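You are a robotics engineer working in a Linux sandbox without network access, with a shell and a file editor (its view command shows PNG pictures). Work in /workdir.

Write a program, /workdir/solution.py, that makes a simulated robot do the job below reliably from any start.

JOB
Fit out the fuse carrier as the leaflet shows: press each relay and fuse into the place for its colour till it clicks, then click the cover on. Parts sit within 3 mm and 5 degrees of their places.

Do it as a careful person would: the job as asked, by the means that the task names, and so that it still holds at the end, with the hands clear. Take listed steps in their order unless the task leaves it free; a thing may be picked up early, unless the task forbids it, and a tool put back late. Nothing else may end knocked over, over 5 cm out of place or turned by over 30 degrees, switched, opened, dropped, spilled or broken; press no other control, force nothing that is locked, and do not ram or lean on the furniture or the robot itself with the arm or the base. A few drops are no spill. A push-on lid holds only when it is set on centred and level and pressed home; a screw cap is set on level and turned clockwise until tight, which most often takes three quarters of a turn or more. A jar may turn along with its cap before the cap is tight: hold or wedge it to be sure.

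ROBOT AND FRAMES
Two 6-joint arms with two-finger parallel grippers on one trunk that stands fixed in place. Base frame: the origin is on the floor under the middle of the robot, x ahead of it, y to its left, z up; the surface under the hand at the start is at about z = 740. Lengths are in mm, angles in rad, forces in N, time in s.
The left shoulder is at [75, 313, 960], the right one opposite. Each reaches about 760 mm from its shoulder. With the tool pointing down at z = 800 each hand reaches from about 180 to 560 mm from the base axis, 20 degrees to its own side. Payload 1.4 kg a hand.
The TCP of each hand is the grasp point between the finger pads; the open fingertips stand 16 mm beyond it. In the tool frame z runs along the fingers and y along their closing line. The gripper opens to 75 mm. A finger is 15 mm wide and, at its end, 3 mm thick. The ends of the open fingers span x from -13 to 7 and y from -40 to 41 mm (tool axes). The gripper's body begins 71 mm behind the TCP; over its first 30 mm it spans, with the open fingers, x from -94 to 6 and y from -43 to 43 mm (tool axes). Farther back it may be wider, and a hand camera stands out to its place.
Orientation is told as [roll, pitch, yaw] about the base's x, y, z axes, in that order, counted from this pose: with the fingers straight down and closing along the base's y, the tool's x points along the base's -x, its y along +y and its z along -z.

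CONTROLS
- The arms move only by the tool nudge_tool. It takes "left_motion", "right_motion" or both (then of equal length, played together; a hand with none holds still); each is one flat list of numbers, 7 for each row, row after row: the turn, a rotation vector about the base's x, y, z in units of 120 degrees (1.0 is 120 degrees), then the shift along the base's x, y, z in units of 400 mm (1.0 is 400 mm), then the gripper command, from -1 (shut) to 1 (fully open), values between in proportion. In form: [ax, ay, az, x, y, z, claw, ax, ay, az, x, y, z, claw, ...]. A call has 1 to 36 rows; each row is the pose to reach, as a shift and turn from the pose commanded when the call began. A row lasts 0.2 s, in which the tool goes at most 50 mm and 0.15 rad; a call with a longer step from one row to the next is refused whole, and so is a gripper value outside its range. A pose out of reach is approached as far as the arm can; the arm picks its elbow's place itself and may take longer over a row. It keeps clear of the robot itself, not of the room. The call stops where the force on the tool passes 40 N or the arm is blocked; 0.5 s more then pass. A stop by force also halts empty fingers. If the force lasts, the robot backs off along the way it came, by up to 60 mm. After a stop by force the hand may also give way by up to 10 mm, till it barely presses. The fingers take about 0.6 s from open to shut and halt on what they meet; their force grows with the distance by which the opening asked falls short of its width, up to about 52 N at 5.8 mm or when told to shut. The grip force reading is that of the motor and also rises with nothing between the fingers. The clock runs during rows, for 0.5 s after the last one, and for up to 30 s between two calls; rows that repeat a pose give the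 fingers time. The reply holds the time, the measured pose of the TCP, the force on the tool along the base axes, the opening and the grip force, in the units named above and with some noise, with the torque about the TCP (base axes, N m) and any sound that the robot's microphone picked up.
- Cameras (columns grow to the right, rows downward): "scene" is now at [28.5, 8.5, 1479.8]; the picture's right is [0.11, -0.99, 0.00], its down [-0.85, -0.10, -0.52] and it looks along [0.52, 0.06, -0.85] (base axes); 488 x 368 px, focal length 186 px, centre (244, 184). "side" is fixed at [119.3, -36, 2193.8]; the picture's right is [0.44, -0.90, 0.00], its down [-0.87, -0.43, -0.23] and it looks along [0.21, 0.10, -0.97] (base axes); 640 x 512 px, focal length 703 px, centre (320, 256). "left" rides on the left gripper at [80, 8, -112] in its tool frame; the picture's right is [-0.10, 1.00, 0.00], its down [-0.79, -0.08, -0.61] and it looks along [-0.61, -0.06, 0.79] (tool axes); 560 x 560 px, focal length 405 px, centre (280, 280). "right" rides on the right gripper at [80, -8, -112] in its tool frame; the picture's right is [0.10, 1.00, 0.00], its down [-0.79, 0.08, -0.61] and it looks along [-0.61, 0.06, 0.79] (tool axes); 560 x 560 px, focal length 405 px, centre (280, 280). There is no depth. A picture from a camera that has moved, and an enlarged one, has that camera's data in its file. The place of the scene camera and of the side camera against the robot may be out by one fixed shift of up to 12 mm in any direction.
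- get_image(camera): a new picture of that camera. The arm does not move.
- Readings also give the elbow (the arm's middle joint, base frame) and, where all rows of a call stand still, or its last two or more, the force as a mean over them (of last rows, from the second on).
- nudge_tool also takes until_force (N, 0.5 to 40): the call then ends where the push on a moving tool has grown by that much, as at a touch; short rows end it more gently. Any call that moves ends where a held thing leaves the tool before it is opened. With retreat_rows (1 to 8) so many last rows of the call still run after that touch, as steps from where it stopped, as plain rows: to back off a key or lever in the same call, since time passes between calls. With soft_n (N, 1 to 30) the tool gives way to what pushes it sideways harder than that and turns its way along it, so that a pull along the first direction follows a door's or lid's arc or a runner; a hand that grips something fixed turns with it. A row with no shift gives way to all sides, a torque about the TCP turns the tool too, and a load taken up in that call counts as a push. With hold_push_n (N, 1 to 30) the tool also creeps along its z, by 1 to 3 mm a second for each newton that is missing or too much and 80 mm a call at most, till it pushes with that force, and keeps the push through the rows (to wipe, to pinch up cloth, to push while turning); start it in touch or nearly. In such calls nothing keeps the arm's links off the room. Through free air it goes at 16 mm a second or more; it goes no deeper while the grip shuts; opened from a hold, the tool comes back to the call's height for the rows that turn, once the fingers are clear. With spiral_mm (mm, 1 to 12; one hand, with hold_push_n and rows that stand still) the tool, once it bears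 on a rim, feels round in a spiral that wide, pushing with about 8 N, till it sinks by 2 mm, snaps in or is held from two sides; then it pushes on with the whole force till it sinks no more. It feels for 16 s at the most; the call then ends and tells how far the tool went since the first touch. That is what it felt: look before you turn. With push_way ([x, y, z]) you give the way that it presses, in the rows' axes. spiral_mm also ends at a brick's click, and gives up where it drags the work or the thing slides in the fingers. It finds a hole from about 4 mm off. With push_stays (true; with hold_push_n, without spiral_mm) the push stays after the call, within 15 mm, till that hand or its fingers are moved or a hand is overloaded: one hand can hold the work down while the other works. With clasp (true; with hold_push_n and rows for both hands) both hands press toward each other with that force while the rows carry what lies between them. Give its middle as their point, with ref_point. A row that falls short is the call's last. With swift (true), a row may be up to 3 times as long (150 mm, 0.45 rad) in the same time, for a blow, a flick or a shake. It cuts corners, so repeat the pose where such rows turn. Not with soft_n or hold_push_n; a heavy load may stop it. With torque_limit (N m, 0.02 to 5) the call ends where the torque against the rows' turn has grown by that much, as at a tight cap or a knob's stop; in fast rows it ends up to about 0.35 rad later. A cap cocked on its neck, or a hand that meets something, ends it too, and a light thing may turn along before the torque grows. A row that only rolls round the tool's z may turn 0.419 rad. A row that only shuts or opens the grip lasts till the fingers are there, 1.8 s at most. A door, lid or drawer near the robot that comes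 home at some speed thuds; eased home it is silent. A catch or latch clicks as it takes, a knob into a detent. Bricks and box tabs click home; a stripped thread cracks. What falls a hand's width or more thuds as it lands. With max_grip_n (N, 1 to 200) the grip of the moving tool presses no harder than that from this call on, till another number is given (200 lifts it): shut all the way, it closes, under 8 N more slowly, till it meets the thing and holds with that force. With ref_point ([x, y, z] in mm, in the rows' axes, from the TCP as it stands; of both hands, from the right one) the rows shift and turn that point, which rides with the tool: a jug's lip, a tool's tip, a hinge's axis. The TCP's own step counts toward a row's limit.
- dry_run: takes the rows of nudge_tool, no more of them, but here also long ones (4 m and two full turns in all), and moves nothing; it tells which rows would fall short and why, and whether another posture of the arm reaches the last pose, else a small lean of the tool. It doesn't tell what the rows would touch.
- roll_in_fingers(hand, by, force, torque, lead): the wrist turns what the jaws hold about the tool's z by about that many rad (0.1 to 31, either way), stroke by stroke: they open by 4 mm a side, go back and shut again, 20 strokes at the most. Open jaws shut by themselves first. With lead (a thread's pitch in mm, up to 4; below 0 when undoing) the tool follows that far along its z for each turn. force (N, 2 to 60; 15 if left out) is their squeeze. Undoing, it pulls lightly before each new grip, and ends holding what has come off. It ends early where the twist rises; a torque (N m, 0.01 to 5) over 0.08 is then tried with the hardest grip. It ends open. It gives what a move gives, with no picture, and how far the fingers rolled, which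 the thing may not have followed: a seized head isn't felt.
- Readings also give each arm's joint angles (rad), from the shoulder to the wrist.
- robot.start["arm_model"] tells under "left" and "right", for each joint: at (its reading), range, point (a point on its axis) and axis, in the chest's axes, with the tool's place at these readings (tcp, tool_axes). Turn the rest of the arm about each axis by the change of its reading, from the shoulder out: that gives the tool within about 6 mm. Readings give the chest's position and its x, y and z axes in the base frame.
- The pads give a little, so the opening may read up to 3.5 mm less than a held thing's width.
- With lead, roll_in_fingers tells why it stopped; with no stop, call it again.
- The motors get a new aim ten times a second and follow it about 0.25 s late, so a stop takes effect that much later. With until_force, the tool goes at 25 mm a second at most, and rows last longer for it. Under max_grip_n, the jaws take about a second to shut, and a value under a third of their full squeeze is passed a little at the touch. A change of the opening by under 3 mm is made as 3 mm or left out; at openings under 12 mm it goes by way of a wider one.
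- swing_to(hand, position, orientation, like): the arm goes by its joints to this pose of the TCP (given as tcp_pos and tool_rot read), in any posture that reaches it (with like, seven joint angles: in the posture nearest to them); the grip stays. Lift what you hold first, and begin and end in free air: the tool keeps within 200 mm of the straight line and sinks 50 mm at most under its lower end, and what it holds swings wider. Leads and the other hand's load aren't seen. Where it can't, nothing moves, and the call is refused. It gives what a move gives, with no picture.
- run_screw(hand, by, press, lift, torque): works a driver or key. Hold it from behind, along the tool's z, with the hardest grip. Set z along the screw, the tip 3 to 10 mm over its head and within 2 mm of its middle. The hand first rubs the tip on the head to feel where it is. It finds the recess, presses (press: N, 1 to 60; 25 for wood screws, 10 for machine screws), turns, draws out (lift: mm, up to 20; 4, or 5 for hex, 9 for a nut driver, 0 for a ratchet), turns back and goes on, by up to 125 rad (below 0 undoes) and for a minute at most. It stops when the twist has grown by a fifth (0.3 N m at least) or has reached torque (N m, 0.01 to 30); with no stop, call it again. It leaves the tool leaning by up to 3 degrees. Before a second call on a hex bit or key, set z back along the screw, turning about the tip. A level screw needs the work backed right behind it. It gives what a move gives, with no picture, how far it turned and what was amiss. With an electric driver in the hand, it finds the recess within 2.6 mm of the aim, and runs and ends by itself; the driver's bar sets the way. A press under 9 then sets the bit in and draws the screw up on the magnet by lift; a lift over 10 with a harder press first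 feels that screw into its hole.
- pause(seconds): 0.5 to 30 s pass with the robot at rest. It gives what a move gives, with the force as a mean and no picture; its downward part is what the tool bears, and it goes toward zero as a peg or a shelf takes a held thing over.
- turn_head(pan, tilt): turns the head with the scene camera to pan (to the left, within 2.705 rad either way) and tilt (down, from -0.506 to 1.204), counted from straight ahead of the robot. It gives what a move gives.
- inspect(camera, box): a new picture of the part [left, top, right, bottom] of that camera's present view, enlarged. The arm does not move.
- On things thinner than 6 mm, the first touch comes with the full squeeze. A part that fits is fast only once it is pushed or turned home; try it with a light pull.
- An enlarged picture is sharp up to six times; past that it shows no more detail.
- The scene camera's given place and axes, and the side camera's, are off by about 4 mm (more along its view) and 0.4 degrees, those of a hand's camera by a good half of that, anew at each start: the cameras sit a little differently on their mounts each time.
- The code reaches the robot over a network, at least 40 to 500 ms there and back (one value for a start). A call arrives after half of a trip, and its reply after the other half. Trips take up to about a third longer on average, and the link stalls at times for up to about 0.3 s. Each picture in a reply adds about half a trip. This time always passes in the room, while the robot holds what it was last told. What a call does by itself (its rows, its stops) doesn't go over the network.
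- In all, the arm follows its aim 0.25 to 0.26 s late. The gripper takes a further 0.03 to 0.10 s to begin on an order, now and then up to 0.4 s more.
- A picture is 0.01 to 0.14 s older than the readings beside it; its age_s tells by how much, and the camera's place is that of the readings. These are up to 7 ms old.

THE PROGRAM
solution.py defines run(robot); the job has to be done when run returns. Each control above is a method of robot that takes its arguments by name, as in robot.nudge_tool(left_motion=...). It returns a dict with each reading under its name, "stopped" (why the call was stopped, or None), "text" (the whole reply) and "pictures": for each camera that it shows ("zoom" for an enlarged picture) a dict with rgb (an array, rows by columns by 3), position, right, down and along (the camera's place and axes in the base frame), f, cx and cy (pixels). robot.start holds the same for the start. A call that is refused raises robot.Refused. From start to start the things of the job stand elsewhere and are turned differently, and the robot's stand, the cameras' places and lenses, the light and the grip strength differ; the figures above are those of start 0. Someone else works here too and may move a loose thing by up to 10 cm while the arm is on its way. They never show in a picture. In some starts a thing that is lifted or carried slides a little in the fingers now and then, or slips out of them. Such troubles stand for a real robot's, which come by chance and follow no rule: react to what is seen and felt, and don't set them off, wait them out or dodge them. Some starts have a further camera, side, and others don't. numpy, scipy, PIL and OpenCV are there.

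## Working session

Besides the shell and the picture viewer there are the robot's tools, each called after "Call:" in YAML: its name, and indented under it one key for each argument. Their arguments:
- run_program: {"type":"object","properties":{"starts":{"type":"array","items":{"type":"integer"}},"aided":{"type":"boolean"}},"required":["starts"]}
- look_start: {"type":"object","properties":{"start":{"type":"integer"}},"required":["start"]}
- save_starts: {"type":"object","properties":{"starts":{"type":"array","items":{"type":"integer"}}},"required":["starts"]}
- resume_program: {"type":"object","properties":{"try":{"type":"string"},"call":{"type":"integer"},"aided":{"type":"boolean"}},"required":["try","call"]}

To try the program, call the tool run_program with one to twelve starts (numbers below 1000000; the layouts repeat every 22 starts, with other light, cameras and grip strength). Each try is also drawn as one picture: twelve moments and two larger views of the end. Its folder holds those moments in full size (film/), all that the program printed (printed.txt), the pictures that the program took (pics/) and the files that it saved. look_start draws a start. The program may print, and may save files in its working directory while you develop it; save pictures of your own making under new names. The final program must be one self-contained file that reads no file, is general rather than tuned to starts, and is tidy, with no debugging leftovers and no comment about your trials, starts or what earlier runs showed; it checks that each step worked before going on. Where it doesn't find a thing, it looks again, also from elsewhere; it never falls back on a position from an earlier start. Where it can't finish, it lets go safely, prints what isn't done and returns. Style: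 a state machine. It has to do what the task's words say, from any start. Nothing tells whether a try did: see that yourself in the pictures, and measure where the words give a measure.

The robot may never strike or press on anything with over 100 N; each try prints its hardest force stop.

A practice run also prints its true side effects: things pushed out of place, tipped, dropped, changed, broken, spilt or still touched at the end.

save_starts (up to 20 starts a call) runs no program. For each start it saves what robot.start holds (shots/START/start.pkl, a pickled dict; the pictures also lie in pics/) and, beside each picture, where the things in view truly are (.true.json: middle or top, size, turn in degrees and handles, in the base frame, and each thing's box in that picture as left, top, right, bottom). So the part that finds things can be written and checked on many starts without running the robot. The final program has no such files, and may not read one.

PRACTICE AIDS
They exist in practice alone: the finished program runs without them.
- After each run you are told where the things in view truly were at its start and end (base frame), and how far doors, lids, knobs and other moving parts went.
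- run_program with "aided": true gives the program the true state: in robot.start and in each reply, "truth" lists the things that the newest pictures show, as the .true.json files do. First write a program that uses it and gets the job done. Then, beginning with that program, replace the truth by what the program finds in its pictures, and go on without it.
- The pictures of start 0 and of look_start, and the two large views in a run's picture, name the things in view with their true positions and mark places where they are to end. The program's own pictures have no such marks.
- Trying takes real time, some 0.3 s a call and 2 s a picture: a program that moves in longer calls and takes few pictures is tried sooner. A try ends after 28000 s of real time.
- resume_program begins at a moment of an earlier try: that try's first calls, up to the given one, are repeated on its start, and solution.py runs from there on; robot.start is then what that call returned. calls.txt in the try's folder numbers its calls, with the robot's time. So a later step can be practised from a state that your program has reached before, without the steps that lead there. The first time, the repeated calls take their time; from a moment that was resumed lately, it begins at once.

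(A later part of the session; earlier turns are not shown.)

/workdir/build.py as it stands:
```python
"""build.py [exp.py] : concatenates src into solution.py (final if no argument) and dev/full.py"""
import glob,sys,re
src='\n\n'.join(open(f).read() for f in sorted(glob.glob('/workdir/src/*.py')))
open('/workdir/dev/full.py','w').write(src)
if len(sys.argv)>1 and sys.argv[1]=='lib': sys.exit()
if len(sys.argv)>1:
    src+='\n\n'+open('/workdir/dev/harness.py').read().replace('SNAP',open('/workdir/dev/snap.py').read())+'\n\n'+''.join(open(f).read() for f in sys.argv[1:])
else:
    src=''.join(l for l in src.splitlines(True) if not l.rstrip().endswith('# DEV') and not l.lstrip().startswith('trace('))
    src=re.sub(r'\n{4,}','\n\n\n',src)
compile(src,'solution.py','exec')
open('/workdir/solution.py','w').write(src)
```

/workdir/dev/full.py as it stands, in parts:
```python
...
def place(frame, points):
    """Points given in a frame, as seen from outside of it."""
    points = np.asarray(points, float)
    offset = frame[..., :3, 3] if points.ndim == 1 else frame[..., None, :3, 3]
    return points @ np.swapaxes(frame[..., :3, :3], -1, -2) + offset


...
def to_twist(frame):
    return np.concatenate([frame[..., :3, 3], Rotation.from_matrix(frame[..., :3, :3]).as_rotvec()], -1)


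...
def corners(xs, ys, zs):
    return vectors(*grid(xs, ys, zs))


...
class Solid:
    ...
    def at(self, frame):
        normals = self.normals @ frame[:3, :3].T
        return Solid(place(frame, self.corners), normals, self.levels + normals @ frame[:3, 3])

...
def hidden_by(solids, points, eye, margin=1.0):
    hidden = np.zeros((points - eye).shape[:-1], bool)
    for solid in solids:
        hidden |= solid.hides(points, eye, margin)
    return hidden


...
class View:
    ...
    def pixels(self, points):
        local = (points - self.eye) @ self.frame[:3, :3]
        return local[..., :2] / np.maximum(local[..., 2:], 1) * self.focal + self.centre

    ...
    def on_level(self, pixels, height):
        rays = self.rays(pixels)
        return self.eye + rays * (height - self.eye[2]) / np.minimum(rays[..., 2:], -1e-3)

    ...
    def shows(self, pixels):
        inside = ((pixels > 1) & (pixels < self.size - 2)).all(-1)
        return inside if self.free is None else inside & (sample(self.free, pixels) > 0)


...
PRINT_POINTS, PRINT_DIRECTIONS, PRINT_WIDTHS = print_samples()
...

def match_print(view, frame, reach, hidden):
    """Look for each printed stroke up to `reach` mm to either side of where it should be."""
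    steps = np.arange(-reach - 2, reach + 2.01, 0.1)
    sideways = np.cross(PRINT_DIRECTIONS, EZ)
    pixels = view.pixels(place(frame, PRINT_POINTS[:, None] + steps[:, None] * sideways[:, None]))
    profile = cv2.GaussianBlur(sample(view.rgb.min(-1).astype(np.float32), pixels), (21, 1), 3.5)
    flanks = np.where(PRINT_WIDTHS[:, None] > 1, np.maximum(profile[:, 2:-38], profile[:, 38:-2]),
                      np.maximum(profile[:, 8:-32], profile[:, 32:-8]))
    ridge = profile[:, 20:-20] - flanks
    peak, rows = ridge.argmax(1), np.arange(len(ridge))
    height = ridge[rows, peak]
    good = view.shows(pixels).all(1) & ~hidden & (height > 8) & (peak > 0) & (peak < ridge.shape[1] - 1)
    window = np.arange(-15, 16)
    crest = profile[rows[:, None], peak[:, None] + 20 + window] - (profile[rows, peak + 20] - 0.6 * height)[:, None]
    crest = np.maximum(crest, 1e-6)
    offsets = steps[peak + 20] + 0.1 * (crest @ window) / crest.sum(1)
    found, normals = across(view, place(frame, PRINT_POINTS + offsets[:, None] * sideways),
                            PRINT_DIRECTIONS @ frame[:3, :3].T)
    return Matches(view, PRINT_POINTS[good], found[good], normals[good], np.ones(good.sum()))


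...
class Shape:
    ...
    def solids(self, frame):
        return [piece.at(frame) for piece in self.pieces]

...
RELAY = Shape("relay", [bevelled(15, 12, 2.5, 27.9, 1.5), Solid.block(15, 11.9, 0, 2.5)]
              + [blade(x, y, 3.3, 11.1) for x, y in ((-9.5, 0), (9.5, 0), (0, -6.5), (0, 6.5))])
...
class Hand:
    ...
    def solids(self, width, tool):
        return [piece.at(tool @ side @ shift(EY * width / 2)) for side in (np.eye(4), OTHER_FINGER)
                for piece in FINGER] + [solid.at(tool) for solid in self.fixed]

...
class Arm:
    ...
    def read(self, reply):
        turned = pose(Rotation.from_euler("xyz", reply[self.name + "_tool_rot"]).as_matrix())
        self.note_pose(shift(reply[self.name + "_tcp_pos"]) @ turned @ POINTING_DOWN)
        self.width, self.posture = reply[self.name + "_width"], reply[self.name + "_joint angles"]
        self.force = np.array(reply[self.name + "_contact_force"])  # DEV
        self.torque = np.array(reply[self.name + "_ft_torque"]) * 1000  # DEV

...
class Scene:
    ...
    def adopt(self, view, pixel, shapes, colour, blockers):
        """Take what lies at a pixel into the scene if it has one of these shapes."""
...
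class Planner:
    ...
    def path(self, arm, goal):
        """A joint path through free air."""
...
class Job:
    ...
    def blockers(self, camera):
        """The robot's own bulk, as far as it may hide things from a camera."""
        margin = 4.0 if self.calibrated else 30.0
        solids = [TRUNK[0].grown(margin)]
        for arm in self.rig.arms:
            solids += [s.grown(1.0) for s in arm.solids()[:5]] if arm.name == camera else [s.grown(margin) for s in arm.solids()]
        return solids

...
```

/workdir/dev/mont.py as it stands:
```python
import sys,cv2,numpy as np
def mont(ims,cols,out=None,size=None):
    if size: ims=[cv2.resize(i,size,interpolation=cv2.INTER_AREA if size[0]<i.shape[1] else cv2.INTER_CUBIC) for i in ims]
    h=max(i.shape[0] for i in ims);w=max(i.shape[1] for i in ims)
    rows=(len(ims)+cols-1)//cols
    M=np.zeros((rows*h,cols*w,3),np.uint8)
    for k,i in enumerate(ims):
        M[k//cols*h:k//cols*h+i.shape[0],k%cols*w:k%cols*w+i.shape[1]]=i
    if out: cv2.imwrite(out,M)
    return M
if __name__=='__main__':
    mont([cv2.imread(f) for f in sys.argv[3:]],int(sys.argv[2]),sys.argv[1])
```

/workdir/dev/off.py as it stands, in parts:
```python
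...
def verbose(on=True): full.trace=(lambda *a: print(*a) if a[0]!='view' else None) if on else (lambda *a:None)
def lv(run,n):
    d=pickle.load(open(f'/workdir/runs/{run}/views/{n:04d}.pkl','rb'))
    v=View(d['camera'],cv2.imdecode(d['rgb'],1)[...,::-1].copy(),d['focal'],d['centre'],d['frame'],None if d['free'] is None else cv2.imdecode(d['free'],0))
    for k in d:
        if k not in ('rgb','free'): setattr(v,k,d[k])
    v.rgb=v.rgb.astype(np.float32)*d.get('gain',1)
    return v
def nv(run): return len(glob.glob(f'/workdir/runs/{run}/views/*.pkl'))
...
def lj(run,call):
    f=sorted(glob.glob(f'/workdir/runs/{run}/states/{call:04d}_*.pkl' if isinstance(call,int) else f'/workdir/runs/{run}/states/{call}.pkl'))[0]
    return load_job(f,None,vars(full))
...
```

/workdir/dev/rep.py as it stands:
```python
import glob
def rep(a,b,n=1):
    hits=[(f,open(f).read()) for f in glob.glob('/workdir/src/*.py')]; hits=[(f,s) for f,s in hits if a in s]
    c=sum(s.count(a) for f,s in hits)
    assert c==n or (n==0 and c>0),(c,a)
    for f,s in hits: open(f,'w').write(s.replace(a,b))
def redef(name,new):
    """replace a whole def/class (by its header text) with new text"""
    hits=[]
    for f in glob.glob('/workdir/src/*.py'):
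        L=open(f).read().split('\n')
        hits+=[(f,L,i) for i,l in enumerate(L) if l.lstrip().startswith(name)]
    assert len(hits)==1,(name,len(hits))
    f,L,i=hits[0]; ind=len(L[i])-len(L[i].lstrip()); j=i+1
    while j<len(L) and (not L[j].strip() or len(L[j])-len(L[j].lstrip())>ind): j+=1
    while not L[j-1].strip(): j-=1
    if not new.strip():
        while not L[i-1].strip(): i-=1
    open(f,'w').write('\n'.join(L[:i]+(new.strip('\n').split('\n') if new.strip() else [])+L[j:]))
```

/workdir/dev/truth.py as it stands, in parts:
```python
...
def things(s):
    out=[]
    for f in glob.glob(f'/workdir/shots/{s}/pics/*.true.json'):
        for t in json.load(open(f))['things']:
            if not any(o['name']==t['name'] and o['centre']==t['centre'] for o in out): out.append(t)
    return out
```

View /workdir/v/m1.png

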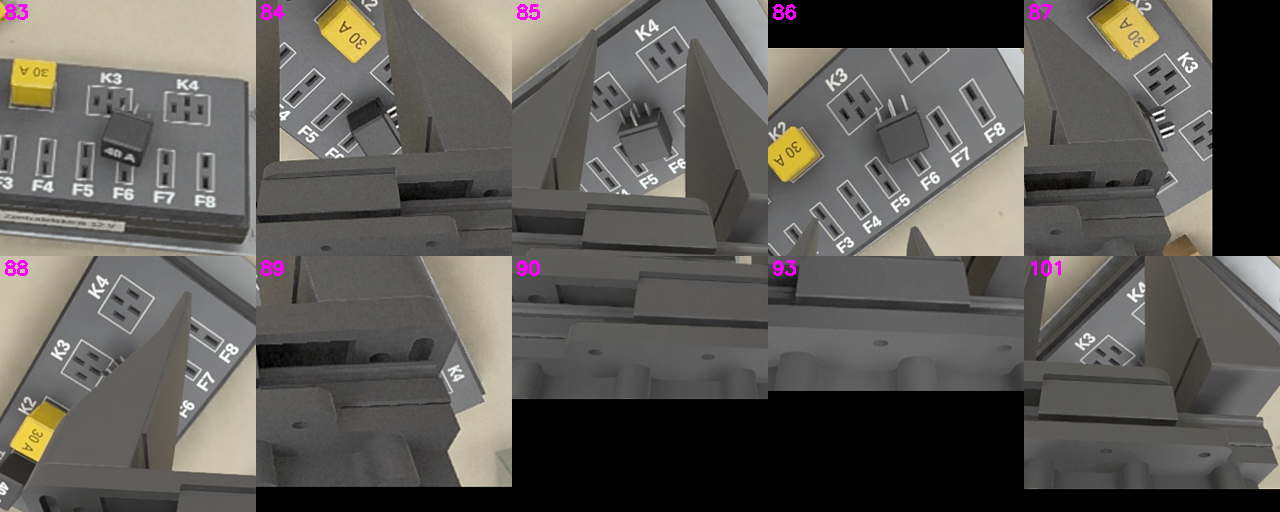

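```bash
cd /workdir/dev && cat > x1.py <<'E'
from off import *
import os
np.set_printoptions(precision=2)
for d in sorted(glob.glob('/workdir/runs/02[6-9]*')+glob.glob('/workdir/runs/03*')):
    run=os.path.basename(d); L=open(d+'/log.txt').read().split('\n'); out=[]
    ls=[l for l in L if 'STATE APPROACH' in l or 'STATE SEARCH' in l]
    picks=[]
    for name in ('K1','K4','F1','cover'):
        picks+=[l for l in ls if l.split()[5]==name][:1]
    for l in picks:
        w=l.split(); job=lj(run,f'{int(w[0][1:]):04d}_{w[4]}'); v=lv(run,int(w[1][1:])); sc=job.scene
        if v.camera!='scene': continue
        hid=hidden_by(sc.solids()[2:],place(sc.carrier,PRINT_POINTS),v.eye,2)
        m=match_print(v,sc.carrier,1.5,np.zeros(len(hid),bool)); found=cdist(PRINT_POINTS,m.points).min(1)<.1
        near=cdist(PRINT_POINTS,PRINT_POINTS)<18
        s=near@((~found&~hid)*1.0-(found&~hid))
        th=[found[c].mean() for c in [hidden_by([RELAY.body.at(sc.carrier@sc.sockets[k].seat)],place(sc.carrier,PRINT_POINTS),v.eye,-2) for k in (0,2)]]
        out.append(f'{w[5]} {found[~hid].mean():.2f} gap {s.max():.0f} thr {th[0]:.2f} {th[1]:.2f} |')
    print(run[4:],*out)
E
python x1.py
```

```text
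start0 K1 0.99 gap -10 thr 1.00 0.92 | K4 0.99 gap 0 thr 0.00 0.23 | F1 0.99 gap 0 thr 0.00 0.23 | cover 0.93 gap 0 thr 0.00 0.23 |
start1 K1 1.00 gap -12 thr 1.00 1.00 | K4 1.00 gap 0 thr 0.15 0.11 | F1 1.00 gap 0 thr 0.15 0.06 | cover 1.00 gap 0 thr 0.15 0.11 |
start2 K1 0.99 gap -10 thr 1.00 1.00 | K4 0.99 gap 0 thr 0.10 0.00 | F1 0.98 gap 0 thr 0.10 0.00 | cover 0.90 gap 0 thr 0.10 0.00 |
start3 K1 0.98 gap -8 thr 1.00 0.92 | K4 0.98 gap 0 thr 0.05 0.92 |
start3
start11 K1 0.98 gap -10 thr 1.00 1.00 | K4 0.98 gap 0 thr 0.07 0.12 | F1 0.98 gap 0 thr 0.07 0.12 | cover 0.85 gap 0 thr 0.07 0.12 |
start12 K1 0.99 gap -10 thr 1.00 0.94 | K4 0.99 gap 0 thr 0.14 0.12 | F1 0.99 gap 0 thr 0.14 0.12 | cover 0.90 gap 0 thr 0.14 0.12 |
start13 K1 0.98 gap -10 thr 0.94 1.00 | K4 0.98 gap 0 thr 0.00 0.23 | F1 0.98 gap 0 thr 0.00 0.23 | cover 0.93 gap 0 thr 0.00 0.23 |
start4 K1 0.98 gap -10 thr 1.00 1.00 | K4 0.98 gap 0 thr 0.00 0.21 | F1 0.97 gap 0 thr 0.00 0.21 | cover 0.90 gap 0 thr 0.00 0.21 |
start7 K1 0.99 gap -10 thr 1.00 0.95 | K4 0.99 gap 0 thr 0.07 0.10 | F1 0.99 gap 0 thr 0.00 0.10 | cover 0.95 gap 0 thr 0.00 0.10 |
start8 K1 0.99 gap 0 thr 1.00 1.00 |
start15 K1 0.99 gap -10 thr 1.00 0.94 | K4 0.99 gap 0 thr 0.16 0.00 | F1 0.99 gap 0 thr 0.16 0.00 | cover 0.90 gap 0 thr 0.16 0.00 |
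start16 K1 0.99 gap -10 thr 1.00 1.00 | K4 0.99 gap 0 thr 0.06 0.08 | F1 0.99 gap 0 thr 0.06 0.08 | cover 0.85 gap 0 thr 0.06 0.08 |
start17 K1 1.00 gap -10 thr 1.00 1.00 | K4 1.00 gap 0 thr 0.18 0.14 | F1 1.00 gap 0 thr 0.18 0.14 | cover 0.90 gap 0 thr 0.18 0.14 |
start18 K1 0.99 gap -10 thr 1.00 0.93 | K4 0.99 gap 0 thr 0.06 0.21 | F1 0.99 gap 0 thr 0.06 0.21 | cover 0.90 gap 0 thr 0.06 0.21 |
start19 K1 1.00 gap -12 thr 1.00 1.00 | K4 1.00 gap 0 thr 0.15 0.19 | F1 1.00 gap 0 thr 0.15 0.19 | cover 0.97 gap 0 thr 0.15 0.19 |
start20 K1 0.99 gap -10 thr 0.93 1.00 | K4 0.99 gap 0 thr 0.07 0.20 | F1 0.99 gap 0 thr 0.07 0.20 | cover 0.93 gap 0 thr 0.07 0.20 |
start2 K1 0.99 gap -10 thr 1.00 1.00 | K4 0.99 gap 0 thr 0.05 0.05 | F1 0.98 gap 0 thr 0.05 0.05 | cover 0.90 gap 0 thr 0.05 0.05 |
start21 K1 0.98 gap -10 thr 1.00 0.92 | K4 0.98 gap 0 thr 0.11 0.08 | F1 0.98 gap 0 thr 0.11 0.08 | cover 0.95 gap 0 thr 0.11 0.08 |
start25 K1 0.99 gap -10 thr 1.00 1.00 | K4 0.99 gap 0 thr 0.00 0.15 | F1 0.98 gap 0 thr 0.00 0.15 | cover 0.90 gap 0 thr 0.00 0.15 |
start27 K1 0.97 gap -6 thr 1.00 1.00 | K4 0.97 gap 0 thr 0.00 0.23 | F1 0.97 gap 0 thr 0.00 0.23 | cover 0.90 gap 0 thr 1.00 0.23 |
start28 K1 0.98 gap -10 thr 0.89 1.00 | K4 0.99 gap 0 thr 0.00 0.23 | F1 0.98 gap 0 thr 0.00 0.23 | cover 0.95 gap 0 thr 0.00 0.23 |
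start31 K1 0.98 gap -10 thr 0.94 1.00 | K4 0.95 gap 0 thr 0.00 1.00 |
start36 K1 0.99 gap -10 thr 0.93 0.94 | K4 0.99 gap 0 thr 0.14 0.12 | F1 0.99 gap 0 thr 0.14 0.12 | cover 0.95 gap 0 thr 0.14 0.12 |
start8 K1 0.99 gap 0 thr 1.00 1.00 |
```

```bash
cd /workdir/dev && cat > x2.py <<'E'
from off import *
import os
np.set_printoptions(precision=1)
spots=corners(np.arange(-120,121,4),np.arange(-56,65,4),0); near=cdist(spots,PRINT_POINTS)<16
R=[]
for d in sorted(glob.glob('/workdir/runs/02[89]*')+glob.glob('/workdir/runs/03*')):
    run=os.path.basename(d); L=open(d+'/log.txt').read().split('\n'); out=[]
    for i,l in enumerate(L):
      if ('STATE APPROACH' in l or 'STATE SEARCH' in l) and l.split()[5] in ('K1','K3','K4','F4','cover'):
        w=l.split(); v=lv(run,int(w[1][1:]))
        if v.camera!='scene': continue
        job=lj(run,f'{int(w[0][1:]):04d}_{w[4]}'); sc=job.scene
        hid=hidden_by(sc.solids()[2:],place(sc.carrier,PRINT_POINTS),v.eye,2)
        m=match_print(v,sc.carrier,1.5,hid); found=cdist(PRINT_POINTS,m.points).min(1)<.1
        s=near@((~found&~hid)-0.5*found); out.append(s.max())
        if s.max()>=4 and run=='030_start31' and len(R)<2:
            R.append(1); verbose(); t=time.time(); px=v.pixels(place(sc.carrier,spots[s.argmax()])); print(v.on_level(px,792)); sc.adopt(v,px,[RELAY],'black',job.blockers('scene')); print(time.time()-t,to_twist(sc.things[-1].frame)); verbose(False)
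    print(run[4:],*out)
E
python x2.py
```

```text
start11 0.5 0.5 0.5 0.5 0.5 0.5 0.0
start12 0.5 0.5 0.0 0.0 0.0Traceback (most recent call last):
  File "/workdir/dev/x2.py", line 14, in <module>
    m=match_print(v,sc.carrier,1.5,hid); found=cdist(PRINT_POINTS,m.points).min(1)<.1
                                               ~~~~~~~~~~~~~~~~~~~~~~~~~~~~~~~~^^^
    return umr_minimum(a, axis, None, out, keepdims, initial, where)
ValueError: zero-size array to reduction operation minimum which has no identity
```

```bash
cd /workdir/dev && cat > e6.py <<'E'
from rep import *
rep('''def match_print(view, frame, reach, hidden):
    """Look for each printed stroke up to `reach` mm to either side of where it should be."""''','''def find_print(view, frame, reach):
    """Which of the print's points show within `reach` mm to either side of where they should be, and how far off."""''')
rep("good = view.shows(pixels).all(1) & ~hidden & (height > 8)","good = view.shows(pixels).all(1) & (height > 8)")
rep('''    offsets = steps[peak + 20] + 0.1 * (crest @ window) / crest.sum(1)
''','''    return good, steps[peak + 20] + 0.1 * (crest @ window) / crest.sum(1)


def match_print(view, frame, reach, hidden):
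    good, offsets = find_print(view, frame, reach)
    good &= ~hidden
''')
E
python e6.py; cd ..; python build.py lib; cd dev; sed -i 's/m=match_print(v,sc.carrier,1.5,hid); found=.*/found=find_print(v,sc.carrier,1.5)[0]\&~hid/' x2.py; python x2.py
```

```text
start11 0.5 0.5 0.5 0.5 0.5 0.5 0.0
start12 0.5 0.5 0.0 0.0 0.0
start13 1.0 0.5 0.5 0.5 0.0 0.0
start4 0.5 2.0 2.0 1.5 0.0
start7 0.0 0.0 0.0 0.0 0.0 0.0
start8 0.0
start15 0.5 0.5 0.0 0.0 0.0 0.0 0.0
start16 0.0 0.0 0.0 0.0 0.0
start17 0.0 0.0 0.0 0.0 0.0
start18 0.5 0.5 0.0 0.5 0.0
start19 0.5 0.0 0.0 0.0 0.0
start20 1.0 1.0 0.5 0.0 0.0
start2 0.5 0.5 0.5 0.5 0.5 0.0
start21 1.0 1.0 1.0 0.5 0.0 0.0
start25 0.0 0.5 0.5 0.5 0.0 0.0
start27 0.5 19.0 19.0 0.5 0.5 0.5 0.0
start28 1.0 1.0 0.5 0.5 0.5 0.0
[484.9 -90.9 792. ]
  no relay black [479.8 -91.6 792. ] 37.79589984245624 0.7088054786955819 0.45 1.0000000000000002
0.7384111881256104 [650.  133.5 744.5   1.6   0.9  -1.6]
[484.9 -90.9 792. ]
  no relay black [479.8 -91.6 792. ] 38.767788676461066 0.7167512032658838 0.44999999999999996 1.0000000000000002
0.735170841217041 [292.4 196.5 744.5  -1.6   0.9   1.6]
start31 1.0 0.0 7.0 7.0 7.0 7.0 7.0 7.0 7.0 7.0 7.0 7.0
start36 1.0 0.0 0.5 0.5 0.0 0.0 0.0
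start8 0.0 0.0
```

```bash
cd /workdir/dev && grep -E "relay black" ../runs/030_start27/log.txt | cut -c1-110 | awk '!s[$4 int(substr($7,2)/20)]++' | head -20; for r in 27:155 21:887 28:126 8:133; do python - <<E
from off import *
run='030_start${r%:*}'; c=${r#*:}
vs=[lv(run,n) for n in range(1,nv(run)+1) if abs(n-c/4.3)<25]
a=[v for v in vs if v.call<c][-1]; b=[v for v in vs if v.call>c][0]
print(run,[(t['name'],t['centre'],t['tilt']) for t in b.truth if not any(t['centre']==u['centre'] for v in vs if v.call<c for u in v.truth)])
E
done; grep -c "SETBACK.*left the tool" ../runs/02[4-9]*/log.txt ../runs/03*/log.txt | grep -v ":0" | sed 's/.*runs.//'
```

```text
c27 v5 60s   no relay black [ 965.93 -380.32 766.3 ] -71.16 0.15 0.17 1.00
c27 v5 61s   found relay black [ 619.01 -115.98 752. ] 99.90 0.61 0.94 1.00
c27 v5 61s   found relay black [288.45 -32.8 752. ] 101.98 0.65 0.96 1.00
c269 v58 369s   found relay black [685.32 38.57 754.81] 81.24 0.58 0.95 1.00
c1132 v208 1392s   found relay black [555.3 170.61 751.81] 61.59 0.71 0.91 0.63
030_start27 [('relay', [530.0, 37.0, 797.0], 2)]
030_start21 [('fuse cover', [704.0, -407.0, 773.0], 0)]
030_start28 []
030_start8 [('relay', [390.0, -109.0, 759.0], 180)]
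025_start10/log.txt:1
025_start5/log.txt:1
025_start6/log.txt:1
026_start0/log.txt:1
028_start11/log.txt:1
028_start8/log.txt:1
030_start21/log.txt:1
030_start27/log.txt:1
030_start28/log.txt:1
030_start31/log.txt:1
030_start8/log.txt:1
```

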